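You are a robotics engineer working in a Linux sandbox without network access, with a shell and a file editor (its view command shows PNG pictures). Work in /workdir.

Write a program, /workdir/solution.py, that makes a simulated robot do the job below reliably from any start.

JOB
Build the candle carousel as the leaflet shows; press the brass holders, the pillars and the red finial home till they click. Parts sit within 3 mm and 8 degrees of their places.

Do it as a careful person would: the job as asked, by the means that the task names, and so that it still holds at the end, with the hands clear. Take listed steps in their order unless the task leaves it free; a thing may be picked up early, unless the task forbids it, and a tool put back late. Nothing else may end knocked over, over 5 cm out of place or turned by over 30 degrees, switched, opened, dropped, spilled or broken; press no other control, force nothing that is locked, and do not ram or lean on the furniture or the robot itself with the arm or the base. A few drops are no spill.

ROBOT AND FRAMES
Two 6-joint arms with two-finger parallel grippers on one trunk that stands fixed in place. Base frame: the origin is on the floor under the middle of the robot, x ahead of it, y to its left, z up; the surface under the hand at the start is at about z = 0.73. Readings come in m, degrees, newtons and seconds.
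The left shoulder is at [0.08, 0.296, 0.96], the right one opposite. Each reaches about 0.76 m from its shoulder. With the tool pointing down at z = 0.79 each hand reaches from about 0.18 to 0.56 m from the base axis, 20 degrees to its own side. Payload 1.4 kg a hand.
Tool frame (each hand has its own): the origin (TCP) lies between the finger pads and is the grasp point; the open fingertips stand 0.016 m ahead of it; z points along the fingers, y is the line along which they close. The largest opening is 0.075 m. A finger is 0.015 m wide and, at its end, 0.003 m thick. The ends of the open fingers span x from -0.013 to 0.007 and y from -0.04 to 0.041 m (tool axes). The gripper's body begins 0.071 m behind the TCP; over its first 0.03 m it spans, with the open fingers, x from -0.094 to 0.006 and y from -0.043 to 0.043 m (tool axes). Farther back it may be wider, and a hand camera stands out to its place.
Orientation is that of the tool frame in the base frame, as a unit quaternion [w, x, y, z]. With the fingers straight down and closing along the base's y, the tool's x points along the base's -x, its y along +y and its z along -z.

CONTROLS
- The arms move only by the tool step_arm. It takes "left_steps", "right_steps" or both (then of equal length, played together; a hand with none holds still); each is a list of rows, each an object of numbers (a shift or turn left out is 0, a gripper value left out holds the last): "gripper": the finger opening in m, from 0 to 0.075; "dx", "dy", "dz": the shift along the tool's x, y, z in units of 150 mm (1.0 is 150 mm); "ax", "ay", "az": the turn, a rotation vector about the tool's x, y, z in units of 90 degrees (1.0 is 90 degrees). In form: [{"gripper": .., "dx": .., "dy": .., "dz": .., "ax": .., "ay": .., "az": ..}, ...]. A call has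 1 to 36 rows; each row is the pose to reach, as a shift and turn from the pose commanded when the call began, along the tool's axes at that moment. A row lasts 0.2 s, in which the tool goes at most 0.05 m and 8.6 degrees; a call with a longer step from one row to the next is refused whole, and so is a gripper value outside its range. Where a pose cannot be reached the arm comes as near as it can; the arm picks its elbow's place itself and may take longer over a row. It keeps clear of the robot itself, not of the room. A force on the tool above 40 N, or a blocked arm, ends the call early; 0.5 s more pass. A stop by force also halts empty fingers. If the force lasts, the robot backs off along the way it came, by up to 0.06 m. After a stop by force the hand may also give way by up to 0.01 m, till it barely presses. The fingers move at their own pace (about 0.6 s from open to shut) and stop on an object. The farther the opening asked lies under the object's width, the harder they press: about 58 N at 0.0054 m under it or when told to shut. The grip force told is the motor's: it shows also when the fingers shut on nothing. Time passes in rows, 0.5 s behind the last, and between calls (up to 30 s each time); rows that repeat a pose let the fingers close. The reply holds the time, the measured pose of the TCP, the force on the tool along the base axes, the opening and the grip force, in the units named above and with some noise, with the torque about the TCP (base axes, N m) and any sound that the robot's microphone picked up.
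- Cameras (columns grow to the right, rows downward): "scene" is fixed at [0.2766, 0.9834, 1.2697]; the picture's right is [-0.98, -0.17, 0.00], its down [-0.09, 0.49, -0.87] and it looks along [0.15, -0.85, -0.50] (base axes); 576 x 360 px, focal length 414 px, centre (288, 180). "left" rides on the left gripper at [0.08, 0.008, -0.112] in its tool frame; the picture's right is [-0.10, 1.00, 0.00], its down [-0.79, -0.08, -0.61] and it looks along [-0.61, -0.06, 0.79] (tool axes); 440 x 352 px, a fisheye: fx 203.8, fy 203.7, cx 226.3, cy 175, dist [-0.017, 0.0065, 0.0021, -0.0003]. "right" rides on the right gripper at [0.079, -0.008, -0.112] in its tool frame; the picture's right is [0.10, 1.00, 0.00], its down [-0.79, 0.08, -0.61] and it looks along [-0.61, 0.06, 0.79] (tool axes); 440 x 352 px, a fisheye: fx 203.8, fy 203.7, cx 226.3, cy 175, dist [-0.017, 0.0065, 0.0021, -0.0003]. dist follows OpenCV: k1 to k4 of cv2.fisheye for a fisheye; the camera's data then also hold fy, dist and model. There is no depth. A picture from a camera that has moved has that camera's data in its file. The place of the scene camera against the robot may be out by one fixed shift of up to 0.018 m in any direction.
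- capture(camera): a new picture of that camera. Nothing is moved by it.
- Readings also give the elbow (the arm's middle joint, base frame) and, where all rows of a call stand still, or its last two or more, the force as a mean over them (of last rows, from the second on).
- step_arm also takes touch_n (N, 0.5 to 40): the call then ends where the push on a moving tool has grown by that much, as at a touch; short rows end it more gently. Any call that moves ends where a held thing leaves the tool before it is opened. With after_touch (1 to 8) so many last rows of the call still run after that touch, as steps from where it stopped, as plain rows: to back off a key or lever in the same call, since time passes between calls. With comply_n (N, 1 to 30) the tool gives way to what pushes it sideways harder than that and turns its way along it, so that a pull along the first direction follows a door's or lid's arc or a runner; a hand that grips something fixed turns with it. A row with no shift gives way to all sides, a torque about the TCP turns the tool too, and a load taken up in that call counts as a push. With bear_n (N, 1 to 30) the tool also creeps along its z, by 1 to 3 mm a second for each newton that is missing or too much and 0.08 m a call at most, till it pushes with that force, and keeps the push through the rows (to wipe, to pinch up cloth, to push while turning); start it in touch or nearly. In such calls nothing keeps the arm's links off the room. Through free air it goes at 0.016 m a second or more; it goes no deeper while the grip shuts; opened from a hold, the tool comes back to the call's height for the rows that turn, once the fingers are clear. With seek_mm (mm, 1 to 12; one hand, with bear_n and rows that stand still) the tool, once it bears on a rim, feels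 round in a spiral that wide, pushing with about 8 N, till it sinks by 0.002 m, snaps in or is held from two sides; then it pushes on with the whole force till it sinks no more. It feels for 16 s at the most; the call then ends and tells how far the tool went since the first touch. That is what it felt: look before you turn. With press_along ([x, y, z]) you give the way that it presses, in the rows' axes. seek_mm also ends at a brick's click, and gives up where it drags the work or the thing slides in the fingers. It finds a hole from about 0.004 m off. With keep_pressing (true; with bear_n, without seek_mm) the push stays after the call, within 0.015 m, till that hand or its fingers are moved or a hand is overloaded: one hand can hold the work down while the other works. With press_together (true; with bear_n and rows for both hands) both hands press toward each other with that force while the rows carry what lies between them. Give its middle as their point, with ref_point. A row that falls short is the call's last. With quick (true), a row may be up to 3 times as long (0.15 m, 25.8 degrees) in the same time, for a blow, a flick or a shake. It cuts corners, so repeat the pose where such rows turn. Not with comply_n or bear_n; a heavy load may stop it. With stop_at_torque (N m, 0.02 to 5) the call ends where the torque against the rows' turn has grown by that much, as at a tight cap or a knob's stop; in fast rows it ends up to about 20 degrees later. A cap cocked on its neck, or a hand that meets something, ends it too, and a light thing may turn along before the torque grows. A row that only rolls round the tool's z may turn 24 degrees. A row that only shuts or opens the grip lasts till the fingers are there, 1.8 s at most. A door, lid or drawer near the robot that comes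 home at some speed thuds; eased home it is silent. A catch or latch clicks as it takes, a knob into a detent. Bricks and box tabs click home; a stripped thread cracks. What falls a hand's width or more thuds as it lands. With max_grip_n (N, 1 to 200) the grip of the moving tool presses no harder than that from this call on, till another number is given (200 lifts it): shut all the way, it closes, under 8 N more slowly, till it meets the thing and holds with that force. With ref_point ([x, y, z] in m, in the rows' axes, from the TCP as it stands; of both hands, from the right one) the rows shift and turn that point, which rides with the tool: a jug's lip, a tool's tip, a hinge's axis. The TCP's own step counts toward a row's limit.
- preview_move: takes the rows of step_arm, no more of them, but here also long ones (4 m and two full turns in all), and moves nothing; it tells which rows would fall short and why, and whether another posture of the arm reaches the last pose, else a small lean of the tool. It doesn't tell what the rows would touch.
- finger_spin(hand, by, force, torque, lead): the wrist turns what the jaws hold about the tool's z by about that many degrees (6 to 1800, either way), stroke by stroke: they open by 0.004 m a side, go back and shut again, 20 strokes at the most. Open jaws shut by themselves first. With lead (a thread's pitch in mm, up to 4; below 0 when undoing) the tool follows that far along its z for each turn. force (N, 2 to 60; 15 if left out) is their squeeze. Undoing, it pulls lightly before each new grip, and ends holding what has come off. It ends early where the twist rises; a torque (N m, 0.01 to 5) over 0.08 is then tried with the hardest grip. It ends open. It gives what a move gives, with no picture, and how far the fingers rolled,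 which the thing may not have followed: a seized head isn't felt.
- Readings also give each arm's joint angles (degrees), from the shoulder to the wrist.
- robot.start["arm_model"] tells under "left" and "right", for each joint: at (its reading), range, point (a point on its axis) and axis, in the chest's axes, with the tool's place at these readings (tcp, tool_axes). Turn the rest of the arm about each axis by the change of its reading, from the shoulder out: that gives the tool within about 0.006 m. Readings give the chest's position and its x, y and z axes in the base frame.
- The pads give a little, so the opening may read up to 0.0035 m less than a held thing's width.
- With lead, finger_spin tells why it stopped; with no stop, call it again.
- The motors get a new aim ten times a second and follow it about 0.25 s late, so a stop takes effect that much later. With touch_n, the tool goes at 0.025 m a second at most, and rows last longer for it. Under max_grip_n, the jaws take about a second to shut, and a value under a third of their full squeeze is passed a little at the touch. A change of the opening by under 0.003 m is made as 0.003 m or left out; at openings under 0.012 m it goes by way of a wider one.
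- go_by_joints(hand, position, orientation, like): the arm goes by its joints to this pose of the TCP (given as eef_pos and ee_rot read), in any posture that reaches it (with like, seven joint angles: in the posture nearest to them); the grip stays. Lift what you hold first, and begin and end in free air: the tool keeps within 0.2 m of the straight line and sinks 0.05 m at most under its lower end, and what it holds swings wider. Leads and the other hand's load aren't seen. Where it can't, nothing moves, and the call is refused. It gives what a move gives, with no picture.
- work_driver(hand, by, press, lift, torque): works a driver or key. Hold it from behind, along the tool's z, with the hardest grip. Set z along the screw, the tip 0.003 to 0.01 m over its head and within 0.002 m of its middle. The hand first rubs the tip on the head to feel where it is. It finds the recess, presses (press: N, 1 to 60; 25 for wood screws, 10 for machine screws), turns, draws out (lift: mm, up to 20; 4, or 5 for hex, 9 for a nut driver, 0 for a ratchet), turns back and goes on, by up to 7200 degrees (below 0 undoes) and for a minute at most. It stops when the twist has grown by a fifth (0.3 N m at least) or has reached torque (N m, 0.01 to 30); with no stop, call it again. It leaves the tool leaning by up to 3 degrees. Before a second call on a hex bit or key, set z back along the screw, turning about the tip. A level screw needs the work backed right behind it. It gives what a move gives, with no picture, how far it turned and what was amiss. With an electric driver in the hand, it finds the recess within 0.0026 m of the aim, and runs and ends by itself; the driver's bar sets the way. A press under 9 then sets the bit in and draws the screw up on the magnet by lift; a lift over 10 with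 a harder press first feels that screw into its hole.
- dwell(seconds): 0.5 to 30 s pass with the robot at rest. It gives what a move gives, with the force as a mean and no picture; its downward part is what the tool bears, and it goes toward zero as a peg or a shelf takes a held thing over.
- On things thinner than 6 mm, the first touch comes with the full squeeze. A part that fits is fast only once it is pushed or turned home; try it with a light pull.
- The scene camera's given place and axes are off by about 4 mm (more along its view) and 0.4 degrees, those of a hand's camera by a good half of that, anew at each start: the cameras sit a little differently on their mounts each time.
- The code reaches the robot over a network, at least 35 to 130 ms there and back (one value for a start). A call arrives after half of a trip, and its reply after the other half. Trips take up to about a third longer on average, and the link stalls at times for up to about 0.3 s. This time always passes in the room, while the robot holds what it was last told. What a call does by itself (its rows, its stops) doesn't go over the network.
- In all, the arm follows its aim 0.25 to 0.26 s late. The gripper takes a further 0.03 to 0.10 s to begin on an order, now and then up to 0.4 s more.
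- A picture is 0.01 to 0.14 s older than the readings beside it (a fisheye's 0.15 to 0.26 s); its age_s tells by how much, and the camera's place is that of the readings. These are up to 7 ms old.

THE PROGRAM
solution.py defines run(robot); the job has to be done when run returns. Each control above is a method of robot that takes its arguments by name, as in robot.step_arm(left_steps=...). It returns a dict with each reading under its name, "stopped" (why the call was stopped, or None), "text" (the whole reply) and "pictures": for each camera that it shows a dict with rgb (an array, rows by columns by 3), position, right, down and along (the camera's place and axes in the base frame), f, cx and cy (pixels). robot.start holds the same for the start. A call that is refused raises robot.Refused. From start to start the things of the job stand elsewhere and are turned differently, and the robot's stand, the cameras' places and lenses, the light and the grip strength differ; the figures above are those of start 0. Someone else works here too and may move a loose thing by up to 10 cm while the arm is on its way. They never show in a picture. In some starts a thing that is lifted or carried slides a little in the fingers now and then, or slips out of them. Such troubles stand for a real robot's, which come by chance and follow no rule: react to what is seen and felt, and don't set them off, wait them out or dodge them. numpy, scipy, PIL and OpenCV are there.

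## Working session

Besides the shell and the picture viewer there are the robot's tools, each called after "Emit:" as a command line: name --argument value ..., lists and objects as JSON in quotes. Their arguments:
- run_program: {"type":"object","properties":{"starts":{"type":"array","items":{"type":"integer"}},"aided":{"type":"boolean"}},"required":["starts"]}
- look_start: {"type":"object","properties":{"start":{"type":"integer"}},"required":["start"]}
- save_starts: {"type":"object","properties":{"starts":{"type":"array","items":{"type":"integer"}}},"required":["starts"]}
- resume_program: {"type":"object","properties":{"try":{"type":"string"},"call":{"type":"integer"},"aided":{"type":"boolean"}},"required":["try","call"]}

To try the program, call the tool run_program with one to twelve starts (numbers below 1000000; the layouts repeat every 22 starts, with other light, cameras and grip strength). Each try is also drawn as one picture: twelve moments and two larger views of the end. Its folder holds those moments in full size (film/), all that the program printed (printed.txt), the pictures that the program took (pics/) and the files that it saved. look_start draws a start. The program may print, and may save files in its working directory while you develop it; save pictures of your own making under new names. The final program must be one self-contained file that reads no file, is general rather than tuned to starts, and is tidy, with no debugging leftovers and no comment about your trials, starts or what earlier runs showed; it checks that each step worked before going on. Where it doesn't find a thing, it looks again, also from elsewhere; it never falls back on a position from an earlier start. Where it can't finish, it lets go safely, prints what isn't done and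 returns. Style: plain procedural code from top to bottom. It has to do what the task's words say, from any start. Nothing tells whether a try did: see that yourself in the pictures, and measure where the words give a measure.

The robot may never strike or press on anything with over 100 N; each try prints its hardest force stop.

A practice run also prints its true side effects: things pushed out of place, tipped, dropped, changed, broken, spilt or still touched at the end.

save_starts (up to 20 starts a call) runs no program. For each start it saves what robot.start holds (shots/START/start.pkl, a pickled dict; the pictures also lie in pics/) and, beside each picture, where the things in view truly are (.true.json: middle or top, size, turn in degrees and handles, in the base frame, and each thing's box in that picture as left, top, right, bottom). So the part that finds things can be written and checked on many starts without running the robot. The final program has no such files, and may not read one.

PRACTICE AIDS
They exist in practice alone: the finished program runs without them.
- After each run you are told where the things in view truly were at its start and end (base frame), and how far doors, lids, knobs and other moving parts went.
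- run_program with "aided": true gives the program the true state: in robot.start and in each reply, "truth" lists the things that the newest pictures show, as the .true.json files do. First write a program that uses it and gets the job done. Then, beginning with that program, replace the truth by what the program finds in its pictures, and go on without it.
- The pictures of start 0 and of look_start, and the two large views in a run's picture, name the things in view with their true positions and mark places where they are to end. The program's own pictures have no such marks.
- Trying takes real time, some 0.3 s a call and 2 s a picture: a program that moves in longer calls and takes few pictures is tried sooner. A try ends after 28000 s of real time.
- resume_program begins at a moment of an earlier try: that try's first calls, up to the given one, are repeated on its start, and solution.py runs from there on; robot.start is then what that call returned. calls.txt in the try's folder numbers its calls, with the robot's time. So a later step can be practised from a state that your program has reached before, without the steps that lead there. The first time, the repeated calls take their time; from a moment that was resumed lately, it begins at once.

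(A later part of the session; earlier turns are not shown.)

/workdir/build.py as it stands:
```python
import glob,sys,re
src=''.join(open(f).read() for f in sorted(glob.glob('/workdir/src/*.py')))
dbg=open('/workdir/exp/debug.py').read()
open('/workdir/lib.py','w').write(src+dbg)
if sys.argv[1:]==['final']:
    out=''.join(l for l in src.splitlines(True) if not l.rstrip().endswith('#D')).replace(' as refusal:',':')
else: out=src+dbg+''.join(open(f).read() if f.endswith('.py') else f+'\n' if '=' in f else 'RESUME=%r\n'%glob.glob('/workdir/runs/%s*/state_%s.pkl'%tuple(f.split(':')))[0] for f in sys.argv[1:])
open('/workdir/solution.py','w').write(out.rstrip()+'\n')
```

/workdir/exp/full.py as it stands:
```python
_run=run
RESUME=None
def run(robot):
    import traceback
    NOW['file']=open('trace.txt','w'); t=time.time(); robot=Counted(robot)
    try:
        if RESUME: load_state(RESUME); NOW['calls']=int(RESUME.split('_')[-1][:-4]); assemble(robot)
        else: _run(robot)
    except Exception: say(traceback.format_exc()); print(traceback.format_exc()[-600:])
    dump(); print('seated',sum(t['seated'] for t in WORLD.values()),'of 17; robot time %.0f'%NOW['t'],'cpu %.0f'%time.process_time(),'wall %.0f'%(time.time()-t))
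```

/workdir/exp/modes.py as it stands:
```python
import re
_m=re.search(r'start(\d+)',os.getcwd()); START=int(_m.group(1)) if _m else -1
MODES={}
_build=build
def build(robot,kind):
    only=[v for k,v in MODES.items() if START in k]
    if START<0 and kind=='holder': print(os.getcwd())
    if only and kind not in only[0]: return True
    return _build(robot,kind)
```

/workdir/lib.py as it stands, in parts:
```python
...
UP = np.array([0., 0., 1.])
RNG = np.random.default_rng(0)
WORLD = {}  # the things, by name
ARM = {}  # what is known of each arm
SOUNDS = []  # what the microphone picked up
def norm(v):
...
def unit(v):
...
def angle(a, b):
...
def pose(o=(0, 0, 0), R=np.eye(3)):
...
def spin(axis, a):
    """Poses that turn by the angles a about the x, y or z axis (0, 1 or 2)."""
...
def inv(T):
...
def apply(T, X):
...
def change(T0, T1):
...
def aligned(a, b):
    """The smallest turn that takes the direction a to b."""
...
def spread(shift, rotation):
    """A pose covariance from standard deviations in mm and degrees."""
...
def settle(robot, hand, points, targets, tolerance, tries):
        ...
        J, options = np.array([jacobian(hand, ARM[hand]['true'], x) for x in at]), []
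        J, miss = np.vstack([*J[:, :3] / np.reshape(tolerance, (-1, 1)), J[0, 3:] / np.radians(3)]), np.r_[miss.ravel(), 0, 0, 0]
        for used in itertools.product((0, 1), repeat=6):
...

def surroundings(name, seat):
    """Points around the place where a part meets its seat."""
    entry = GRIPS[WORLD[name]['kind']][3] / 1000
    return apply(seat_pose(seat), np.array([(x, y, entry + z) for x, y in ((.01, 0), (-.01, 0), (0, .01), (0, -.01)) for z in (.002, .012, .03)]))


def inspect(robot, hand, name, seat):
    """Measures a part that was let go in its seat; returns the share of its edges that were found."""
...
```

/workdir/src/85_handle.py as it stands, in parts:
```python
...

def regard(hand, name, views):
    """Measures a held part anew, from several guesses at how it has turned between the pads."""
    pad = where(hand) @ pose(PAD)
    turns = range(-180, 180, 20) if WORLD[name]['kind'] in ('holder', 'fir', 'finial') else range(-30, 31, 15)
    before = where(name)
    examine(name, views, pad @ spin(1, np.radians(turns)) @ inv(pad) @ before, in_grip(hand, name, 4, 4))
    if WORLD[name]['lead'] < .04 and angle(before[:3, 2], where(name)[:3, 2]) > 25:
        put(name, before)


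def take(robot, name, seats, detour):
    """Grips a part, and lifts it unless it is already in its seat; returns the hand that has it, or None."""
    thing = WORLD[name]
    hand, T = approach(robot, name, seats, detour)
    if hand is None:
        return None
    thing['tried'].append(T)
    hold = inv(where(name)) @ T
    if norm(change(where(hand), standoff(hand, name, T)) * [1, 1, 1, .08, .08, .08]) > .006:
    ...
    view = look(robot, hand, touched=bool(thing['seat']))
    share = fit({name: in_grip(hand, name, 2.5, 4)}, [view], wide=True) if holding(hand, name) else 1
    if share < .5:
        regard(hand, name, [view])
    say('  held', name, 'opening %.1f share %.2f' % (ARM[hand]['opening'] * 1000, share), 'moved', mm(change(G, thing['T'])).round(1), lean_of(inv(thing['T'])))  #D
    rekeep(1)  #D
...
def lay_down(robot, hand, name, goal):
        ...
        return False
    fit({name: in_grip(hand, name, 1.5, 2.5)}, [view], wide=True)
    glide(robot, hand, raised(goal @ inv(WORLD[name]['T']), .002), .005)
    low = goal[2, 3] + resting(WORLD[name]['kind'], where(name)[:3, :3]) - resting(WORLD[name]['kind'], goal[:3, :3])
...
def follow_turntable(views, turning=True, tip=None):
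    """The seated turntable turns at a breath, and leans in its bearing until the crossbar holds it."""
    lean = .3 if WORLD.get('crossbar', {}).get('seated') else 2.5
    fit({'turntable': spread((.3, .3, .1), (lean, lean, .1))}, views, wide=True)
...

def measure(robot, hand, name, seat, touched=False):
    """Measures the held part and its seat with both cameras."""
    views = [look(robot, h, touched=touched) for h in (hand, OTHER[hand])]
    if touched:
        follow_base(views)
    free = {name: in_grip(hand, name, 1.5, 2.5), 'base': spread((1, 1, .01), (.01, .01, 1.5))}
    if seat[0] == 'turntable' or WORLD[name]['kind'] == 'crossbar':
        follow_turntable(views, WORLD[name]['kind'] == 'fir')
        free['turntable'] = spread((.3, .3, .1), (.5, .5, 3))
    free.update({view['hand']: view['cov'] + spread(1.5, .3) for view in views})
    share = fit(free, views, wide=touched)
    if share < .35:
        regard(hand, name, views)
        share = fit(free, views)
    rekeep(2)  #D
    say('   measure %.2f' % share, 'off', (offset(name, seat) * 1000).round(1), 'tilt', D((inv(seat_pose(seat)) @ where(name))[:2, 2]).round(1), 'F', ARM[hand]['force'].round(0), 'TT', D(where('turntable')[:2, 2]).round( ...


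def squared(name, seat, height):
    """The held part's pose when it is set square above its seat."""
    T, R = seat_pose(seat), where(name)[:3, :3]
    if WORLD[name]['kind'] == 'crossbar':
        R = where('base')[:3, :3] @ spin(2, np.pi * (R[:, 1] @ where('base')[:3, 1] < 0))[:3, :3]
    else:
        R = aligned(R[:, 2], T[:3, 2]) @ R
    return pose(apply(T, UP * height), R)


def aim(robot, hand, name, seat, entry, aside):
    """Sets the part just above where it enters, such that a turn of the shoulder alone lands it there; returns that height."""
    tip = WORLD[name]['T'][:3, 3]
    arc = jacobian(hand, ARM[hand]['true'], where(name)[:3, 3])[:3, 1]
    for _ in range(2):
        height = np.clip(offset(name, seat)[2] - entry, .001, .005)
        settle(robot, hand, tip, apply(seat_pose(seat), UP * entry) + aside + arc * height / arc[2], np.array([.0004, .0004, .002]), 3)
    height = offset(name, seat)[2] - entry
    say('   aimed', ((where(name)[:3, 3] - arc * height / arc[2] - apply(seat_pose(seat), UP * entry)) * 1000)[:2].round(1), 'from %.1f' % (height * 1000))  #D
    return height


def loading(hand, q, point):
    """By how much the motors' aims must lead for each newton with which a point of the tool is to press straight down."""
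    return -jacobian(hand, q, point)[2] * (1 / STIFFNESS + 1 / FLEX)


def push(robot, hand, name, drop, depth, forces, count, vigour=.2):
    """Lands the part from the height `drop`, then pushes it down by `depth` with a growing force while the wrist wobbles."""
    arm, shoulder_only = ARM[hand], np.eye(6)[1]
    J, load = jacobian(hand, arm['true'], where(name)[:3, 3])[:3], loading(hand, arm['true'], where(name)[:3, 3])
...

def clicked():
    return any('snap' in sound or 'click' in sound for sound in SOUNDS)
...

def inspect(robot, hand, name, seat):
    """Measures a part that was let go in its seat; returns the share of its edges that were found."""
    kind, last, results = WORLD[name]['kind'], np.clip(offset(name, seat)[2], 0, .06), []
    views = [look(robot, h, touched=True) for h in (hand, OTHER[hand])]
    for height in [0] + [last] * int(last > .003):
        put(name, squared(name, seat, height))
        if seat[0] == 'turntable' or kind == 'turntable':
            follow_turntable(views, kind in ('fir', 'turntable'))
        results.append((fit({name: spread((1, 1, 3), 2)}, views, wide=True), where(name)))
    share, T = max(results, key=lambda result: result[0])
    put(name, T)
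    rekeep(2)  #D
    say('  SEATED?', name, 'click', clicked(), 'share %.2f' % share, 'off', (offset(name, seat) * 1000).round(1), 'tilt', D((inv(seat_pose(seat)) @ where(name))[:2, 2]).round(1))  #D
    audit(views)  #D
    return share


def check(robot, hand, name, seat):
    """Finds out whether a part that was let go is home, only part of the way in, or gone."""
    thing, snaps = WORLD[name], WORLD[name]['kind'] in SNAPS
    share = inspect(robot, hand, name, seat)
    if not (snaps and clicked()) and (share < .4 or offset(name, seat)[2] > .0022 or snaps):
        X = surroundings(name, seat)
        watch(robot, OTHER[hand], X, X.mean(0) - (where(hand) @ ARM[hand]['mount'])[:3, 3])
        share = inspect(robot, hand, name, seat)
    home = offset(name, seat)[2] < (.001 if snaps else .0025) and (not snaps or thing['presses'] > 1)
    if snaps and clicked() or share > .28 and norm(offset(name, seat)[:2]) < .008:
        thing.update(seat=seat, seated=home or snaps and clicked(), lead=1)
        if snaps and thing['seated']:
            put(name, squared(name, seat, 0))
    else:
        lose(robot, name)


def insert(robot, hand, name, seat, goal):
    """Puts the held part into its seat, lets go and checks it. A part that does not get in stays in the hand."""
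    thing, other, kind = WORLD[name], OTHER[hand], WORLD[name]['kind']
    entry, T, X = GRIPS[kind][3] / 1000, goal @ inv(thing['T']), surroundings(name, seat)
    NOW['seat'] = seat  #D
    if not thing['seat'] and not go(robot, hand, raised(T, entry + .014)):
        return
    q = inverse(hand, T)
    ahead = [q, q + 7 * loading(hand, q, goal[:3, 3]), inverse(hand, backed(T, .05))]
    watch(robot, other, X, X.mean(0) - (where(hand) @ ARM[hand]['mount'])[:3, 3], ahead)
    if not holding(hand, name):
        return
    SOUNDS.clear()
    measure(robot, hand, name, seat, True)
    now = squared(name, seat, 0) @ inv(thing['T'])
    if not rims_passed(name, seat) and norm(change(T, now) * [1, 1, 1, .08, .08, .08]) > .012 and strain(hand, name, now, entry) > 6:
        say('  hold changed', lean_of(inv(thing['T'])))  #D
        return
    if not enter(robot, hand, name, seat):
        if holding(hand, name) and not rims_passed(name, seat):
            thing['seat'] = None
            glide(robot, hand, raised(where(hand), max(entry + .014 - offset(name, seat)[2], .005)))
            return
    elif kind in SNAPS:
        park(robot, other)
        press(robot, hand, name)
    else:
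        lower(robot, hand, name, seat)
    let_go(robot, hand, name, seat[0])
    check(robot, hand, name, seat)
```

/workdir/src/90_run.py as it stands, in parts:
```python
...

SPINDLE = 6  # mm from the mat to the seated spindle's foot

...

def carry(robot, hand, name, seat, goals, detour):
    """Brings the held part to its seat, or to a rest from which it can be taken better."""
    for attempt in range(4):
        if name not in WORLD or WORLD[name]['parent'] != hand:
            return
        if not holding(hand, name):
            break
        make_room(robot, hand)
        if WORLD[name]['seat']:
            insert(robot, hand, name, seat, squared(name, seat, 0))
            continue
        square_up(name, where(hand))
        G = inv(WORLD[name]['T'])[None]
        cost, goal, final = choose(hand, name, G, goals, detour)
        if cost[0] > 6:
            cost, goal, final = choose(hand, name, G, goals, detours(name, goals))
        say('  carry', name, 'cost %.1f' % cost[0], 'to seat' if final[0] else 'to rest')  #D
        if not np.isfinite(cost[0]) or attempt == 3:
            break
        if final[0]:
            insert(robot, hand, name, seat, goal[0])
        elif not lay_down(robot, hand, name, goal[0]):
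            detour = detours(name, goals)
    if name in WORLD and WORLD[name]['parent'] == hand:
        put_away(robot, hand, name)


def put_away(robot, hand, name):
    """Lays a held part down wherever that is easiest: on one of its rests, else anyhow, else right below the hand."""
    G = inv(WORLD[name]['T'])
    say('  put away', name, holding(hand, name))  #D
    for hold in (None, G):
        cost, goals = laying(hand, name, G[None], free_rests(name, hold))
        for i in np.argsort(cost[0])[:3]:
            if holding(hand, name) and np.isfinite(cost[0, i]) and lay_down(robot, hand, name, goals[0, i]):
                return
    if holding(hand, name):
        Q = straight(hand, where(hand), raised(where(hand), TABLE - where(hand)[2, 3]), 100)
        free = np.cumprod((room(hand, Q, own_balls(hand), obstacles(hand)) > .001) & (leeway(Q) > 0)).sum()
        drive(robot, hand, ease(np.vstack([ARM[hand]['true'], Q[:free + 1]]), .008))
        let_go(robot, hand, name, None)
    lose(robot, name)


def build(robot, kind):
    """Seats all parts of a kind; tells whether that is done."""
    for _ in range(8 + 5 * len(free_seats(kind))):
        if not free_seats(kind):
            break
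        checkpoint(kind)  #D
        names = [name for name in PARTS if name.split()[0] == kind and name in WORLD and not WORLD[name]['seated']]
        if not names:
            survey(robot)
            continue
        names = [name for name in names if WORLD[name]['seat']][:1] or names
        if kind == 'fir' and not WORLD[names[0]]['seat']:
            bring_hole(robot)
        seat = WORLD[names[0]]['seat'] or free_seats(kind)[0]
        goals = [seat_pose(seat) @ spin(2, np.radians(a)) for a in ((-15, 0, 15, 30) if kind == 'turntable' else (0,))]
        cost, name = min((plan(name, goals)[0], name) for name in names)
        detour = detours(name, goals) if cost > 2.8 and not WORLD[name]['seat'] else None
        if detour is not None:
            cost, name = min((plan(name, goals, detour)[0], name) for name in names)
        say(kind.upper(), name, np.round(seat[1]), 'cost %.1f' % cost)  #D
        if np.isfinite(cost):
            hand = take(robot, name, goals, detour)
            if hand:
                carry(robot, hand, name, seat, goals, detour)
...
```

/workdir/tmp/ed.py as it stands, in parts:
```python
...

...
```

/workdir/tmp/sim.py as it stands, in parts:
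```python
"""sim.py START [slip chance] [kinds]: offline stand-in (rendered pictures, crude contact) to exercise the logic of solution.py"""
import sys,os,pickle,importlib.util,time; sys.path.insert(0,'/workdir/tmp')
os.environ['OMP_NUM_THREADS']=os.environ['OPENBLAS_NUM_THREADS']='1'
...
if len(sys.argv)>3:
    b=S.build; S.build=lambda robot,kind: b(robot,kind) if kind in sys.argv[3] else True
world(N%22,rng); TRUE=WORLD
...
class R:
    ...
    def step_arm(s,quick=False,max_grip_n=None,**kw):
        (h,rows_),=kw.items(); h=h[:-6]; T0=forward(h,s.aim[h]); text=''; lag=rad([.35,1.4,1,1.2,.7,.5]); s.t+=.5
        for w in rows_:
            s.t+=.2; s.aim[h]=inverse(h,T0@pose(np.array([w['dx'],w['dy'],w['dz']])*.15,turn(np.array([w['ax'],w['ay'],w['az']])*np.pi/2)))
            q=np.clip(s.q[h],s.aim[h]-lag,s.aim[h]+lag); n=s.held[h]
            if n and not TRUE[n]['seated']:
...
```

```bash
cd /workdir && cat > tmp/e3.py <<'EOF'
import sys; sys.path.insert(0,'/workdir/tmp')
from ed import *
sub('50', "np.vstack([*J[:, :3] / np.reshape(tolerance, (-1, 1)),", "np.vstack([*J[:, :3] / tolerance[:, None],")
swap('85','regard','''
def regard(hand, name, views):
    """Measures a held part anew, from several guesses at how it has slid or turned between the pads. Returns the share of its edges found."""
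    kind, pad = WORLD[name]['kind'], where(hand) @ pose(PAD)
    if kind == 'crossbar' and ARM[hand]['opening'] < .024:
        across = where(name)[:3, 0] @ pad[:3, :3]
        if abs(across[1]) < .99:
            put(name, pad @ pose(R=aligned(across, np.eye(3)[1] * across[1])) @ inv(pad) @ where(name))
    down = unit(pad[:3, 1] * pad[2, 1] - UP)
    examine(name, views, pose(np.outer((0, -.01, -.005, .005, .01, .015, .02), down)) @ where(name), in_grip(hand, name, 2, 2.5))
    before, small = where(name), kind in ('holder', 'fir', 'finial')
    if fit({name: in_grip(hand, name, 1, 1)}, views) < .45 and (small or len(views) > 1):
        turns = np.radians(range(0, 360, 20) if small else (0, -15, 15, -30, 30))
        examine(name, views, pad @ spin(1, turns) @ inv(pad) @ before, in_grip(hand, name, 4, 4))
        if WORLD[name]['lead'] < .04 and angle(before[:3, 2], where(name)[:3, 2]) > 25:
            put(name, before)
    return fit({name: in_grip(hand, name, 1, 1)}, views)
''')
sub('85', """    share = fit({name: in_grip(hand, name, 2.5, 4)}, [view], wide=True) if holding(hand, name) else 1
    if share < .5:
        regard(hand, name, [view])
    say('  held', name, 'opening %.1f share %.2f' % (ARM[hand]['opening'] * 1000, share), 'moved'""", """    if holding(hand, name):
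        thing['share'] = regard(hand, name, [view])
    say('  held', name, 'opening %.1f share %.2f' % (ARM[hand]['opening'] * 1000, thing['share']), 'moved'""")
sub('85', """    fit({name: in_grip(hand, name, 1.5, 2.5)}, [view], wide=True)
    glide(robot, hand, raised(goal""", """    regard(hand, name, [view])
    glide(robot, hand, raised(goal""")
sub('85', "lean = .3 if WORLD.get('crossbar', {}).get('seated') else 2.5", "lean = .3 if seated('crossbar') else 2.5")
swap('85','measure','''
def measure(robot, hand, name, seat, touched=False):
    """Measures the held part and its seat with both cameras. A part that shows worse than before may have slid in the fingers."""
    thing, views = WORLD[name], [look(robot, h, touched=touched) for h in (hand, OTHER[hand])]
    if touched:
        follow_base(views)
    free = {name: in_grip(hand, name, 1.5, 2.5), 'base': spread((1, 1, .01), (.01, .01, 1.5))}
    if seat[0] == 'turntable' or thing['kind'] == 'crossbar':
        follow_turntable(views, thing['kind'] == 'fir', where(name)[:3, 3] if offset(name, seat)[2] < .005 else None)
        free['turntable'] = spread((.3, .3, .1), (.5, .5, 3))
    free.update({view['hand']: view['cov'] + spread(1.5, .3) for view in views})
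    share = fit(free, views, wide=touched)
    if share < max(.35, thing['share'] - .15) and holding(hand, name):
        regard(hand, name, views)
        share = fit(free, views)
    thing['share'] = share
    rekeep(2)  #D
    say('   measure %.2f' % share, 'off', (offset(name, seat) * 1000).round(1), 'tilt', D((inv(seat_pose(seat)) @ where(name))[:2, 2]).round(1), 'F', ARM[hand]['force'].round(0), 'TT', D(where('turntable')[:2, 2]).round(1) if 'turntable' in free else '', 'yaw %.1f open %.1f' % (D(change(squared(name, seat, 0), where(name))[5]), ARM[hand]['opening'] * 1000) if thing['kind'] == 'crossbar' else '')  #D
''')
swap('85','squared','''
def squared(name, seat, height):
    """The part's pose when it is set square above its seat."""
    T, R = seat_pose(seat), where(name)[:3, :3]
    if WORLD[name]['kind'] == 'crossbar':
        R = (where('base') @ spin(1, WORLD[name]['roll']) @ spin(2, np.pi * (R[:, 1] @ where('base')[:3, 1] < 0)))[:3, :3]
    else:
        R = aligned(R[:, 2], T[:3, 2]) @ R
    return pose(apply(T, UP * height), R)


def rims(kind, seat):
    """The rims that a part meets on its way down: for each, the seat to aim at, the rim's height above it, and the part's points that meet it."""
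    entry, tip, spindle = GRIPS[kind][3] / 1000, np.zeros((1, 3)), ('turntable', (0, 0, 135 - SPINDLE))
    if kind == 'crossbar':
        return [(spindle, entry, tip), (spindle, .0185, tip), (seat, .014, np.array([(x, y, 0) for x, y in PILLAR_HOLES]) / 1000)]
    return [(seat, entry, tip)]


def above(name, rim):
    place, entry, feet = rim
    return apply(inv(seat_pose(place)) @ where(name), feet)[:, 2].max() - entry


def rims_passed(name, seat):
    kind = WORLD[name]['kind']
    stages, depth = rims(kind, seat), {'fir': .0035, 'crossbar': .003}.get(kind, .0022)
    inside = norm(offset(name, stages[0][0])[:2]) < (.005 if kind in ('fir', 'holder', 'pillar', 'finial') else .009)
    return inside * np.cumprod([above(name, rim) < -depth for rim in stages]).sum()
''')
s=open('src/85_handle.py').read()
i=s.index('def aim(')
s=s[:i]+'''def aim(robot, hand, name, rim, aside):
    """Sets the part just above a rim, such that a turn of the shoulder alone lands it there."""
    place, entry, feet = rim
    arc = jacobian(hand, ARM[hand]['true'], where(name)[:3, 3])[:3, 1]
    for _ in range(2):
        targets = apply(squared(name, place, entry), feet) + aside + arc * np.clip(above(name, rim), .001, .005) / arc[2]
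        settle(robot, hand, apply(WORLD[name]['T'], feet), targets, np.array([.0004, .0004, .002]) + .0003 * (len(feet) - 1), 3)
    say('   aimed', ((apply(where(name), feet) - arc * above(name, rim) / arc[2] - apply(squared(name, place, entry), feet)) * 1000)[:, :2].round(1).ravel(), 'from %.1f' % (above(name, rim) * 1000))  #D


def loading(hand, q, point):
    """By how much the motors' aims must lead for each newton with which a point of the tool is to press straight down."""
    return -jacobian(hand, q, point)[2] * (1 / STIFFNESS + 1 / FLEX)


def push(robot, hand, name, drop, depth, forces, count, vigour=.2):
    """Lands the part from the height `drop`, then pushes it down by `depth` with a growing force while the wrist wobbles."""
    arm, lag = ARM[hand], friction(hand, ARM[hand]['true'])
    J, load = jacobian(hand, arm['true'], where(name)[:3, 3])[:3], loading(hand, arm['true'], where(name)[:3, 3])
    start, land = arm['q'] + arm['sag'] + JOINT[1] * lag, -JOINT[1] * max(drop, 0) / J[2, 1]
    Q = [start + land * f for f in (0, .25, .5, .75, 1, 1, 1) if drop > 0]
    if depth > .008:
        sink = inverse(hand, raised(where(hand), -depth)) - arm['true']
        start = start + (1 - JOINT[1]) * lag * np.clip(sink / np.radians(1), -1, 1)
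    else:
        ease_of = np.diag([.01, 1, .05, 1, 1, .05])
        sink = ease_of @ J.T @ np.linalg.solve(J @ ease_of @ J.T + 1e-4 * np.eye(3), -UP * depth)
    for i, (f, force) in enumerate(zip(np.linspace(0, 1, count), np.linspace(*forces, count))):
        growth = min(1.5 * f, 1) if drop > 0 else 1
        swing = (lag + growth * (.6 * lag + vigour * min(force, 10) * norm(J.T) / STIFFNESS)) * (i < count - 1)
        twisting = (WORLD[name]['kind'] == 'crossbar') * np.cos(i * 2.1)
        Q.append(start + land + sink * f + force * load + swing * [0, 0, 0, np.cos(i * np.pi / 2), np.sin(i * np.pi / 2), twisting])
    done = command(robot, hand, np.array(Q))
    say('   pushed %.0f N' % forces[1], 'reads', (offset_now(name) * 1000).round(1), 'F', arm['force'].round(0))  #D
    relax(robot, hand)
    return done


def relax(robot, hand):
    """Takes the load off the arm where it is."""
    arm = ARM[hand]
    command(robot, hand, np.linspace(arm['aim'], arm['q'] + arm['sag'] - .5 * JOINT[1] * friction(hand, arm['true']), 4)[1:])


def enter(robot, hand, name, seat):
    """Works the part past each rim on its way; tells whether it did. It is never lifted back over a rim."""
    kind, landed = WORLD[name]['kind'], False
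    stages, tries = rims(kind, seat), [0, 0, 0]
    while holding(hand, name) and (stage := rims_passed(name, seat)) < len(stages) and tries[stage] < 6:
        rim, tries[stage] = stages[stage], tries[stage] + 1
        place, entry, _ = rim
        vigour = min(.05 + .15 * tries[stage], .7) if kind in ('holder', 'pillar') else .2
        astray = not stage and norm(offset(name, place)[:2]) > .004
        if landed and kind != 'crossbar' and not astray and above(name, rim) < (-.001 if kind == 'fir' else -.0003):
            landed = False
            push(robot, hand, name, 0, .003, (3, 8), 12, (vigour + .2) / 2)
        else:
            if astray and above(name, rim) < .001:
                glide(robot, hand, raised(where(hand), .004 - above(name, rim)))
            glide(robot, hand, squared(name, place, entry + (.001 if stage == 2 else .006)) @ inv(WORLD[name]['T']))
            measure(robot, hand, name, seat)
            if rims_passed(name, seat) != stage or not holding(hand, name):
                continue
            landed, forces = True, ((0, 1.5), (1, 3), (1, 3))[stage] if kind == 'crossbar' else (1, 4)
            aim(robot, hand, name, rim, RNG.standard_normal(3) * [.0007, .0007, 0] * (tries[stage] > 2))
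            push(robot, hand, name, above(name, rim) + .0015, .002, forces, 16, vigour)
            if above(name, rim) > .002:
                WORLD[name]['share'] = 1
        measure(robot, hand, name, seat, True)
    return holding(hand, name) and rims_passed(name, seat) == len(stages)


def lower(robot, hand, name, seat):
    """Lets an entered part down to its seat, as far as it goes with little force."""
    for attempt in range(1 if WORLD[name]['kind'] == 'crossbar' else 3):
        height = offset(name, seat)[2]
        if height < .0015 + .0005 * attempt or not holding(hand, name):
            return
        push(robot, hand, name, 0, height, (1, 3 + 2 * attempt), int(8 + 500 * height))
        measure(robot, hand, name, seat, True)


'''+s[s.index('def clicked'):]
open('src/85_handle.py','w').write(s)
swap('85','inspect','''
def inspect(robot, hand, name, seat):
    """Measures a part that was let go: it is home, or where it was left. Returns the share of its edges found, and the views."""
    kind, left, results = WORLD[name]['kind'], WORLD[name]['T'], []
    views = [look(robot, h, touched=True) for h in (hand, OTHER[hand])]
    for home in (True, False)[:1 + (offset(name, seat)[2] > .002)]:
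        put(name, squared(name, seat, 0) if home else where(seat[0]) @ left)
        if seat[0] == 'turntable' or kind == 'turntable':
            follow_turntable(views, kind in ('fir', 'turntable'))
        results.append((fit({name: spread((1, 1, 3), 2 if home else 3)}, views, wide=True), where(name)))
    share, T = max(results, key=lambda result: result[0])
    put(name, T)
    rekeep(2)  #D
    say('  SEATED?', name, 'click', clicked(), 'share', *['%.2f' % r[0] for r in results], 'off', (offset(name, seat) * 1000).round(1), 'tilt', D((inv(seat_pose(seat)) @ where(name))[:2, 2]).round(1))  #D
    audit(views)  #D
    return share, views


def missing(name, views):
    """Whether the views plainly show something else where a part should be."""
    total, area = cover(name, views, [evidence(view, (name,)) for view in views])
    return area > 150 and total < -.55 * area


def check_standing(robot, views):
    """Looks again at any fir or candle that no longer shows in its seat, and searches for it if it has fallen."""
    for name in [name for name in WORLD if WORLD[name]['kind'] in ('fir', 'candle')]:
        if seated(name) and missing(name, views):
            point = middle(name)
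            say('  where is', name)  #D
            hand = min(SIDE, key=lambda h: norm(point - SHOULDER[h]))
            make_room(robot, hand)
            watch(robot, hand, point[None], point - where('base')[:3, 3] + [0, 1e-6, 0])
            views = [look(robot, hand, bare=True), look_down(robot, hand, point)]
            if WORLD[name]['kind'] == 'fir':
                follow_turntable(views)
            if missing(name, views):
                lose(robot, name)
''')
swap('85','check','''
def check(robot, hand, name, seat):
    """Finds out whether a part that was let go is home, only part of the way in, or gone."""
    thing, snaps = WORLD[name], WORLD[name]['kind'] in SNAPS
    threaded = thing['kind'] in ('crossbar', 'fan') and rims_passed(name, seat)
    share, views = inspect(robot, hand, name, seat)
    if not (snaps and clicked()) and (share < .4 or offset(name, seat)[2] > .0022 or snaps):
        X = surroundings(name, seat)
        watch(robot, OTHER[hand], X, X.mean(0) - (where(hand) @ ARM[hand]['mount'])[:3, 3])
        share, views = inspect(robot, hand, name, seat)
    home = offset(name, seat)[2] < (.001 if snaps else .0025) and (not snaps or thing['presses'] > 1)
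    if snaps and clicked() or threaded or share > .28 and norm(offset(name, seat)[:2]) < .008:
        thing.update(seat=seat, seated=home or snaps and clicked(), lead=1)
        if snaps and thing['seated']:
            put(name, squared(name, seat, 0))
    else:
        lose(robot, name)
    check_standing(robot, views)


def leave(robot, hand, name, seat):
    """Lets go of a part in its seat."""
    let_go(robot, hand, name, seat[0])
    WORLD[name]['roll'] = 0
    check(robot, hand, name, seat)
''')
swap('85','insert','''
def insert(robot, hand, name, seat, goal):
    """Puts the held part into its seat, lets go and checks it. A part that does not get all the way in stays in the hand."""
    thing, other, kind = WORLD[name], OTHER[hand], WORLD[name]['kind']
    entry, T, X = GRIPS[kind][3] / 1000, goal @ inv(thing['T']), surroundings(name, seat)
    NOW['seat'] = seat  #D
    start = raised(T, entry + (.024 if leeway(inverse(hand, raised(T, entry + .024))) > 2 else .014))
    if not thing['seat'] and not go(robot, hand, start):
        return
    q = inverse(hand, T)
    ahead = [q, q + 7 * loading(hand, q, goal[:3, 3]), inverse(hand, backed(T, .05))]
    watch(robot, other, X, X.mean(0) - (where(hand) @ ARM[hand]['mount'])[:3, 3], ahead)
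    if not holding(hand, name):
        return
    SOUNDS.clear()
    thing.update(share=1, roll=(inv(where('base')) @ goal)[0, 2])
    measure(robot, hand, name, seat, True)
    now = squared(name, seat, 0) @ inv(thing['T'])
    if not rims_passed(name, seat) and norm(change(T, now) * [1, 1, 1, .08, .08, .08]) > .008 and strain(hand, name, now, entry) > 3 + strain(hand, name, T, entry):
        say('  hold changed', lean_of(inv(thing['T'])))  #D
        return
    if not enter(robot, hand, name, seat):
        thing['seat'] = seat if rims_passed(name, seat) else None
        if holding(hand, name) and not thing['seat']:
            glide(robot, hand, raised(where(hand), max(entry + .014 - offset(name, seat)[2], .005)))
        return
    if kind in SNAPS:
        park(robot, other)
        press(robot, hand, name)
    else:
        lower(robot, hand, name, seat)
    leave(robot, hand, name, seat)
''')
swap('90','carry','''
def carry(robot, hand, name, seat, goals, detour):
    """Brings the held part to its seat, or to a rest from which it can be taken better."""
    thing = WORLD[name]
    for _ in range(4):
        if WORLD.get(name) is not thing or thing['parent'] != hand:
            return
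        if not holding(hand, name):
            break
        make_room(robot, hand)
        square_up(name, where(hand))
        G = inv(thing['T'])[None]
        if thing['seat']:
            cost, goal = seating(hand, name, G, goals)
            insert(robot, hand, name, seat, goal[0] if thing['kind'] == 'crossbar' and np.isfinite(cost[0]) else squared(name, seat, 0))
            continue
        cost, goal, final = choose(hand, name, G, goals, detour)
        if cost[0] > 7:
            cost, goal, final = choose(hand, name, G, goals, detours(name, goals))
        say('  carry', name, 'cost %.1f' % cost[0], 'to seat' if final[0] else 'to rest')  #D
        if not np.isfinite(cost[0]):
            break
        if final[0]:
            insert(robot, hand, name, seat, goal[0])
        elif not lay_down(robot, hand, name, goal[0]):
            detour = detours(name, goals)
    if WORLD.get(name) is thing and thing['parent'] == hand:
        if thing['seat']:
            leave(robot, hand, name, seat)
        else:
            put_away(robot, hand, name)
''')
s=open('src/90_run.py').read()
i=s.index('def put_away(')
s=s[:i]+'''def put_away(robot, hand, name):
    """Lays a held part down wherever that is easiest: on one of its rests, else anyhow, else below the hand once that is clear of the base."""
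    G = inv(WORLD[name]['T'])
    say('  put away', name, holding(hand, name))  #D
    for hold in (None, G, G) if holding(hand, name) else ():
        cost, goals = laying(hand, name, G[None], free_rests(name, hold))
        for i in np.argsort(cost[0])[:3]:
            if holding(hand, name) and np.isfinite(cost[0, i]) and lay_down(robot, hand, name, goals[0, i]):
                return
    if holding(hand, name):
        any(go(robot, hand, pointing(in_kit(-80, SIDE[hand] * y, 150)[:3, 3], 0, 15)) for y in (260, 220, 300))
        Q = straight(hand, where(hand), raised(where(hand), TABLE - where(hand)[2, 3]), 100)
        free = np.cumprod((room(hand, Q, own_balls(hand), obstacles(hand)) > .001) & (leeway(Q) > 0)).sum()
        drive(robot, hand, ease(np.vstack([ARM[hand]['true'], Q[:free + 1]]), .008))
        let_go(robot, hand, name, None)
    lose(robot, name)


def advance(robot, kind):
    """One go at seating a part of this kind; tells whether there is a part to go on with."""
    checkpoint(kind)  #D
    loose = [name for name in PARTS if name.split()[0] == kind and not seated(name)]
    names = [name for name in loose if name in WORLD]
    if not names:
        survey(robot)
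        return any(name in WORLD for name in loose)
    names = [name for name in names if WORLD[name]['seat']][:1] or names
    if kind == 'fir' and not WORLD[names[0]]['seat']:
        bring_hole(robot)
    seat = WORLD[names[0]]['seat'] or free_seats(kind)[0]
    goals = seat_goals(kind, seat)
    cost, name = min((plan(name, goals)[0], name) for name in names)
    detour = detours(name, goals) if cost > 3.3 and not WORLD[name]['seat'] else None
    if detour is not None:
        cost, name = min((plan(name, goals, detour)[0], name) for name in names)
    say(kind.upper(), name, np.round(seat[1]), 'cost %.1f' % cost)  #D
    if np.isfinite(cost):
        hand = take(robot, name, goals, detour)
        if hand:
            carry(robot, hand, name, seat, goals, detour)
        return True
    for name in names:
        say('  no plan', name, rel(name))  #D
        WORLD[name]['boldness'] += 1
        if not look_closer(robot, name) and not WORLD[name]['seat']:
            lose(robot, name)
    return True


def assemble(robot):
    """Works on the first step of the leaflet that is not done, for as long as there is hope."""
    goes = {kind: 8 + 5 * count for kind, count in STEPS.items()}
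    while kind := next((kind for kind in STEPS if free_seats(kind)), None):
        if goes[kind] <= 0:
            print(f'Not done: the {kind} step, and any after it that are still open.')
            break
        goes[kind] -= 1 if advance(robot, kind) else 10
    for hand in SIDE:
        park(robot, hand)


def run(robot):
    wake(robot)
    views = [find_kit(robot, hand) for hand in SIDE]
    if not all(views):
        print('Not done: the kit was not found.')
        return
    survey(robot, views)
    assemble(robot)
'''
s=s.replace('''SPINDLE = 6''','''STEPS = {'holder': 4, 'pillar': 2, 'turntable': 1, 'fir': 3, 'candle': 4, 'crossbar': 1, 'fan': 1, 'finial': 1}
SPINDLE = 6''')
open('src/90_run.py','w').write(s)
open('exp/modes.py','w').write('''import re
_m=re.search(r'start(\\d+)',os.getcwd()); START=int(_m.group(1)) if _m else -1
MODES={}
_free_seats=free_seats
def free_seats(kind):
    only=[v for k,v in MODES.items() if START in k]
    return [] if only and kind not in only[0] else _free_seats(kind)
''')
sub('/workdir/tmp/sim.py', "b=S.build; S.build=lambda robot,kind: b(robot,kind) if kind in sys.argv[3] else True", "b=S.free_seats; S.free_seats=lambda kind: b(kind) if kind in sys.argv[3] else []")
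sub('/workdir/tmp/sim.py', "lag=rad([.35,1.4,1,1.2,.7,.5]); s.t+=.5", "ARM[h]['lag']=rad([.43,.53,1.09,1.29,1.1,.91]); sag=rad([0,-.26,-.19,-.07,0,0]); s.t+=.5")
sub('/workdir/tmp/sim.py', "q=np.clip(s.q[h],s.aim[h]-lag,s.aim[h]+lag)", "lag=friction(h,s.q[h]); q=np.clip(s.q[h],s.aim[h]-sag-lag,s.aim[h]-sag+lag)")
EOF
python tmp/e3.py && python build.py exp/full.py && grep -n "def rims\|def above\|def relax\|def enter\|def lower" src/85_handle.py
```

```text
238:def rims(kind, seat):
246:def above(name, rim):
251:def rims_passed(name, seat):
296:def relax(robot, hand):
302:def enter(robot, hand, name, seat):
330:def lower(robot, hand, name, seat):
```

```bash
cd /workdir && cat tmp/show.py | head -40; cat tmp/sl.py
```

```text
"""show.py run out half zoom idx[:name] ...   crops of logged views with the model's edges; half=0 -> whole picture"""
import sys,pickle,glob; sys.path.insert(0,'/workdir')
from lib import *
def load(run):
    f=open(glob.glob(f'/workdir/runs/{run}*/log.pkl')[0],'rb'); L=[]
    while f.peek(1): L.append(pickle.load(f))
    return L[0] if isinstance(L[0],list) else L
def restore(l):
    WORLD.clear(); WORLD.update(pickle.loads(pickle.dumps(l['world']))); ARM.update(pickle.loads(pickle.dumps(l['arm'])))
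    v=dict(l['view']); v['image']=v['image'].astype(np.float32); g=np.log(cv2.GaussianBlur(v['image'],(0,0),.6)+10)
    v['colours']=np.dstack([g[...,0]-g[...,1],g[...,1]-g[...,2],g.mean(2)]); return v
def paint(v,half,k,name=None,dots=True,text=''):
    im=cv2.resize(v['image'].astype(np.uint8)[...,::-1],None,fx=k,fy=k,interpolation=cv2.INTER_CUBIC)
    if dots:
        scene=bodies(VISIBLE); e=edges(v,scene,[i for i,b in enumerate(scene) if b['role']!='backdrop'],2)
        for p in project(v,e['X']): cv2.circle(im,tuple(np.round((p+.5)*k-.5).astype(int)),int(k>3),(255,255,0),-1)
    if half:
        if isinstance(name,str) and name not in WORLD: name=None
        u=project(v,apply(where(name),SHAPES[WORLD[name]['kind']][0]['middle'])) if isinstance(name,str) else project(v,np.array(name)) if name is not None else np.array([226,150])
        im=cv2.getRectSubPix(im,(int(2*half*k),)*2,tuple((u+.5)*k))
    else: im=im[:int(235*k)]
    im=im[::-1,::-1].copy(); cv2.putText(im,text,(3,12),0,.45,(0,255,255),1); return im
def sheet(ims,cols,out='/workdir/tmp/a.png'):
    ims=list(ims)
    while len(ims)%cols and len(ims)>cols: ims.append(ims[0]*0)
    cv2.imwrite(out,np.vstack([np.hstack(ims[i:i+cols]) for i in range(0,len(ims),cols)]))
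if __name__=='__main__':
    L=load(sys.argv[1])
    if len(sys.argv)==2: print([(i,l['tag']) for i,l in enumerate(L)]); sys.exit()
    cols,half,k=int(sys.argv[2]),float(sys.argv[3]),float(sys.argv[4]); ims=[]
    for a in sys.argv[5:]:
        i,_,name=a.partition(':'); dots=not i.endswith('n'); i=int(i.rstrip('n')); v=restore(L[i])
        ims.append(paint(v,half,k,name.replace('_',' ') or None,dots,f"{i} {L[i]['tag']}"))
    sheet(ims,cols)
import sys,glob; sys.path.insert(0,'/workdir/tmp')
from show import *
import gc
for run in sorted(glob.glob('/workdir/runs/%s*'%sys.argv[1])):
    r=run.split('/')[-1]; L=load(r); last={}; n=0
    for i,l in enumerate(L):
        for name,t in l['world'].items():
            if t['parent'] in SIDE:
                if name in last:
                    h=t['parent']; T=l['arm'][h]['T']; A,B=T@last[name],T@t['T']; pad=apply(T,PAD)
                    d=(apply(B@inv(A),pad)-pad)*1000; rv=D(rotvec(B[:3,:3]@A[:3,:3].T))@T[:3,:3]
                    if norm(d)>4 or angle(A[:3,2],B[:3,2])>9: print(r[-2:],i,name,'world',d.round(),'tool',(d@T[:3,:3]).round(),'rot',rv.round(),'open %.1f'%(1000*l['arm'][h]['opening']))
                else: n+=1
                last[name]=t['T']
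            else: last.pop(name,None)
    print(r,'carries',n,'drops',sum('left the tool' in x for x in open(run+'/trace.txt')))
    del L; gc.collect()
```

```bash
cd /workdir/tmp && cat > r1.py <<'EOF'
import sys,glob,time; sys.path.insert(0,'/workdir/tmp')
from show import *
NOW['quiet']=True
rng=np.random.default_rng(0)
for r in sys.argv[1:]:
    L=load(r); seen=set(); out=[]
    for i,l in enumerate(L[:-1]):
        for name,t in l['world'].items():
            h=t['parent']
            if h in SIDE and l['tag']==h:
                two=L[i+1]['tag']==OTHER[h] and L[i+1]['world'].get(name,{}).get('parent')==h and np.allclose(L[i+1]['world'][name]['T'],t['T'])
                key=(t['kind'],two)
                if key in seen: continue
                seen.add(key); res=[]
                for slip in (0,.012):
                    views=[restore(x) for x in L[i:i+1+two]]; T0=where(name); pad=where(h)@pose(PAD); down=unit(pad[:3,1]*pad[2,1]-UP)
                    put(name,pose(-down*slip)@T0); t0=time.time(); s=regard(h,name,views)
                    res.append('%.2f %4.1fmm %4.1f°'%(s,1000*norm(apply(where(name)@inv(T0),middle(name))-middle(name)),angle(T0[:3,2],where(name)[:3,2])))
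                print(r[-2:],i,name,1+two,' | '.join(res),'%.1fs'%(time.time()-t0),flush=True)
EOF
(OMP_NUM_THREADS=1 python r1.py 029_start44 029_start56 > o1.txt 2>&1 & OMP_NUM_THREADS=1 python r1.py 029_start64 029_start53 > o2.txt 2>&1; wait); cat o1.txt o2.txt
```

```text
44 6 holder 1 1 0.65  0.1mm  0.5° | 0.65  1.0mm  0.4° 0.5s
44 7 holder 1 2 0.63  1.8mm  0.3° | 0.61  1.8mm  1.5° 0.8s
44 78 pillar 0 1 0.81  1.6mm  1.0° | 0.81  2.5mm  1.2° 0.6s
44 79 pillar 0 2 0.73  0.2mm  0.3° | 0.73  0.2mm  0.3° 1.3s
44 100 turntable 1 0.67  0.0mm  0.1° | 0.67  0.0mm  0.1° 1.8s
44 101 turntable 2 0.54  0.1mm  0.1° | 0.54  0.1mm  0.1° 3.3s
44 115 fir 0 1 0.58  0.7mm  0.4° | 0.61  4.7mm  2.4° 0.5s
44 116 fir 0 2 0.60  0.4mm  0.5° | 0.60  0.3mm  0.4° 1.1s
44 169 candle 0 1 0.82  0.4mm  0.2° | 0.82  2.6mm  1.1° 0.4s
44 170 candle 0 2 0.72  1.2mm  0.6° | 0.72  1.0mm  0.4° 0.6s
44 219 crossbar 1 0.65  0.4mm  0.3° | 0.68  2.4mm  1.2° 0.5s
44 220 crossbar 2 0.60  4.0mm  8.5° | 0.58  3.8mm  8.6° 1.1s
44 238 fan 1 0.58  0.0mm  0.0° | 0.58  0.0mm  0.0° 1.4s
44 239 fan 2 0.47  0.5mm  0.2° | 0.47  0.6mm  0.1° 2.5s
44 251 finial 1 0.76  0.1mm  0.2° | 0.75  1.1mm  0.2° 0.5s
44 252 finial 2 0.46  0.7mm  0.1° | 0.46  0.8mm  0.4° 0.8s
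56 10 holder 2 1 0.74  0.5mm  0.5° | 0.75  1.4mm  0.6° 0.5s
56 11 holder 2 2 0.61  0.4mm  0.8° | 0.59  0.3mm  0.3° 1.0s
56 89 pillar 0 1 0.80  2.2mm  1.7° | 0.78  3.4mm  2.4° 0.7s
56 90 pillar 0 2 0.78  0.3mm  0.3° | 0.78  0.3mm  0.3° 1.3s
56 111 turntable 1 0.62  0.7mm  0.1° | 0.61  0.7mm  0.1° 1.9s
56 112 turntable 2 0.44  0.8mm  0.1° | 0.44  0.8mm  0.1° 6.3s
56 122 fir 0 1 0.59  0.3mm  0.1° | 0.59  0.1mm  0.1° 0.7s
56 130 fir 1 2 0.50  0.3mm  0.2° | 0.51  0.6mm  0.7° 1.1s
56 176 candle 0 1 0.86  0.4mm  0.3° | 0.86  0.3mm  0.2° 0.4s
56 177 candle 0 2 0.80  1.9mm  1.7° | 0.80  1.9mm  1.7° 0.9s
56 228 crossbar 1 0.78  2.3mm  0.9° | 0.71  6.6mm  4.0° 0.5s
56 229 crossbar 2 0.45  7.6mm  1.0° | 0.20 26.1mm 18.0° 1.9s
56 261 fan 1 0.53  0.0mm  0.0° | 0.53  0.0mm  0.0° 1.4s
56 262 fan 2 0.42  0.4mm  0.2° | 0.42  0.4mm  0.2° 4.0s
56 275 finial 1 0.73  0.1mm  0.4° | 0.76  2.1mm  1.4° 0.4s
56 281 finial 2 0.61  1.4mm  1.8° | 0.60  1.2mm  1.9° 0.8s
64 6 holder 0 1 0.60  1.1mm  3.2° | 0.67  1.9mm  4.3° 0.6s
64 7 holder 0 2 0.57  0.7mm  0.6° | 0.61  0.8mm  0.7° 1.0s
64 78 pillar 1 1 0.78  0.7mm  0.3° | 0.78  1.9mm  0.3° 0.6s
64 79 pillar 1 2 0.75  0.6mm  0.5° | 0.75  0.7mm  0.5° 1.2s
64 162 turntable 1 0.66  0.0mm  0.1° | 0.66  0.0mm  0.1° 1.8s
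64 163 turntable 2 0.63  0.3mm  0.0° | 0.63  0.3mm  0.0° 3.8s
64 177 fir 1 1 0.60  0.4mm  0.2° | 0.59  4.3mm  2.1° 0.6s
64 178 fir 1 2 0.51  0.2mm  0.1° | 0.52  0.3mm  0.1° 1.2s
64 228 candle 1 1 0.79  0.1mm  0.1° | 0.78  0.2mm  0.2° 0.4s
64 229 candle 1 2 0.71  0.4mm  1.0° | 0.73  0.4mm  0.8° 0.8s
64 282 crossbar 1 0.70  0.0mm  0.3° | 0.70  2.5mm  0.7° 0.5s
64 283 crossbar 2 0.69  0.9mm  0.3° | 0.69  0.8mm  0.1° 1.1s
64 301 fan 1 0.47  0.0mm  0.0° | 0.48  0.0mm  0.0° 1.4s
64 302 fan 2 0.39  1.2mm  0.1° | 0.39  1.2mm  0.1° 3.7s
64 317 finial 1 0.82  0.2mm  0.9° | 0.82  2.0mm  2.3° 0.4s
64 323 finial 2 0.61  1.1mm  1.1° | 0.61  1.2mm  1.2° 0.8s
53 6 holder 1 1 0.70  1.2mm  0.4° | 0.70  1.8mm  0.6° 0.6s
53 7 holder 1 2 0.62  2.0mm  1.8° | 0.64  2.2mm  1.7° 0.9s
53 104 pillar 0 1 0.81  1.7mm  0.7° | 0.80  2.7mm  1.3° 0.7s
53 105 pillar 0 2 0.82  0.5mm  0.5° | 0.82  0.4mm  0.4° 1.2s
53 129 turntable 1 0.59  0.0mm  0.0° | 0.57  4.3mm  4.0° 1.6s
53 130 turntable 2 0.56  1.7mm  0.1° | 0.56  1.7mm  0.1° 3.5s
53 142 fir 0 1 0.71  1.2mm  0.6° | 0.73  4.6mm  2.1° 0.6s
53 143 fir 0 2 0.59  0.2mm  0.1° | 0.58  0.1mm  0.1° 1.2s
53 179 candle 0 1 0.85  0.2mm  0.1° | 0.85  0.9mm  0.5° 0.4s
53 180 candle 0 2 0.79  0.7mm  0.5° | 0.80  0.8mm  0.5° 0.7s
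53 237 crossbar 1 0.82  6.2mm  4.3° | 0.71  4.5mm  3.0° 0.6s
53 238 crossbar 2 0.58  1.0mm  0.3° | 0.56  0.6mm  0.4° 1.1s
```

```bash
cd /workdir && python tmp/show.py 029_start56 3 75 2.6 228:crossbar 229:crossbar 230:crossbar && cp tmp/a.png tmp/b.png && python tmp/show.py 029_start44 3 75 2.6 219:crossbar 220:crossbar 221:crossbar && python -c "
import cv2,numpy as np
cv2.imwrite('tmp/a.png',np.vstack([cv2.imread('tmp/b.png'),cv2.imread('tmp/a.png')]))"
```

```text
(no output)
```

View /workdir/tmp/a.png

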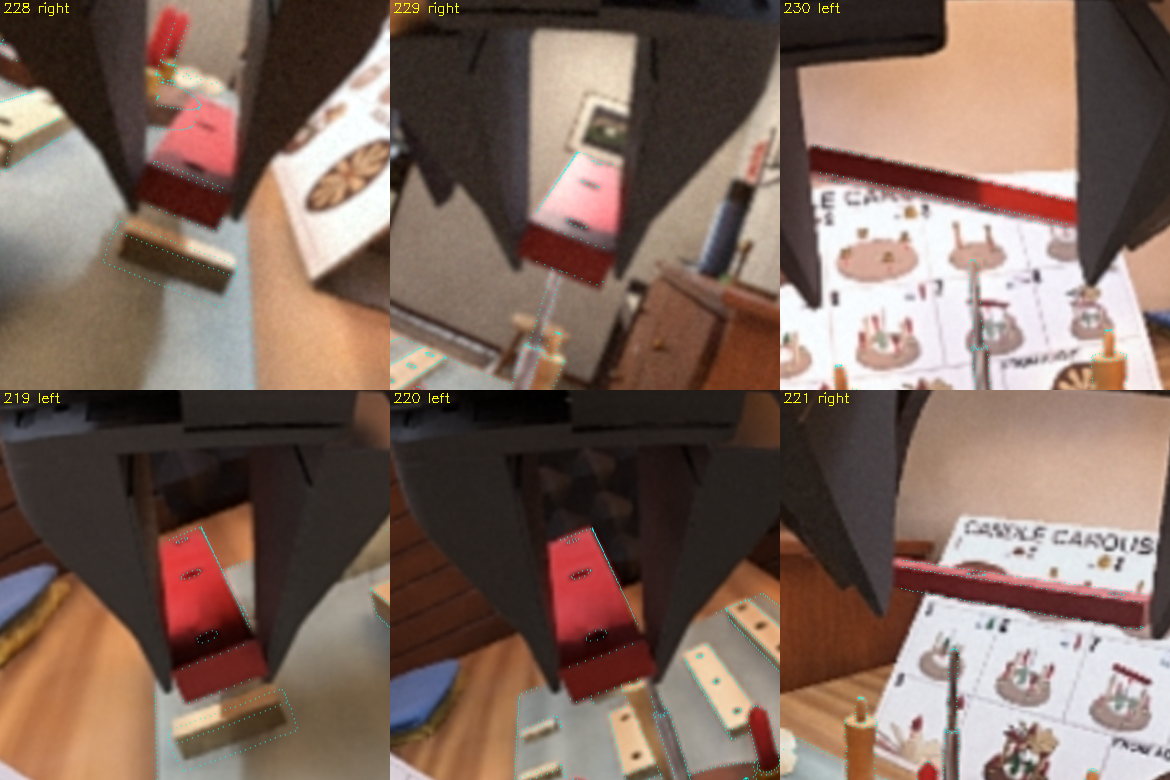

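```bash
cd /workdir && cat > tmp/e4.py <<'EOF'
import sys; sys.path.insert(0,'/workdir/tmp')
from ed import *
swap('85','surroundings','''
def surroundings(name, seat):
    """Points around the places where a part meets its seat."""
    around = np.array([(x, y, z) for x, y in ((.01, 0), (-.01, 0), (0, .01), (0, -.01)) for z in (.002, .012, .03)])
    stages = rims(WORLD[name]['kind'], seat)
    return apply(seat_pose(seat), np.vstack([around + foot + UP * entry for _, entry, feet in stages[::2] for foot in feet]))
''')
EOF
python tmp/e4.py && python build.py exp/full.py && (python tmp/sim.py 6 > tmp/o1.txt 2>&1 & python tmp/sim.py 8 1.5 > tmp/o2.txt 2>&1; wait); tail -n 5 tmp/o1.txt tmp/o2.txt
```

```text
==> tmp/o1.txt <==
seated 17 of 17; robot time 1137 cpu 197 wall 198
6 truly seated 17

==> tmp/o2.txt <==
Not done: the pillar step, and any after it that are still open.
seated 5 of 17; robot time 949 cpu 135 wall 136
8 truly seated 5
```

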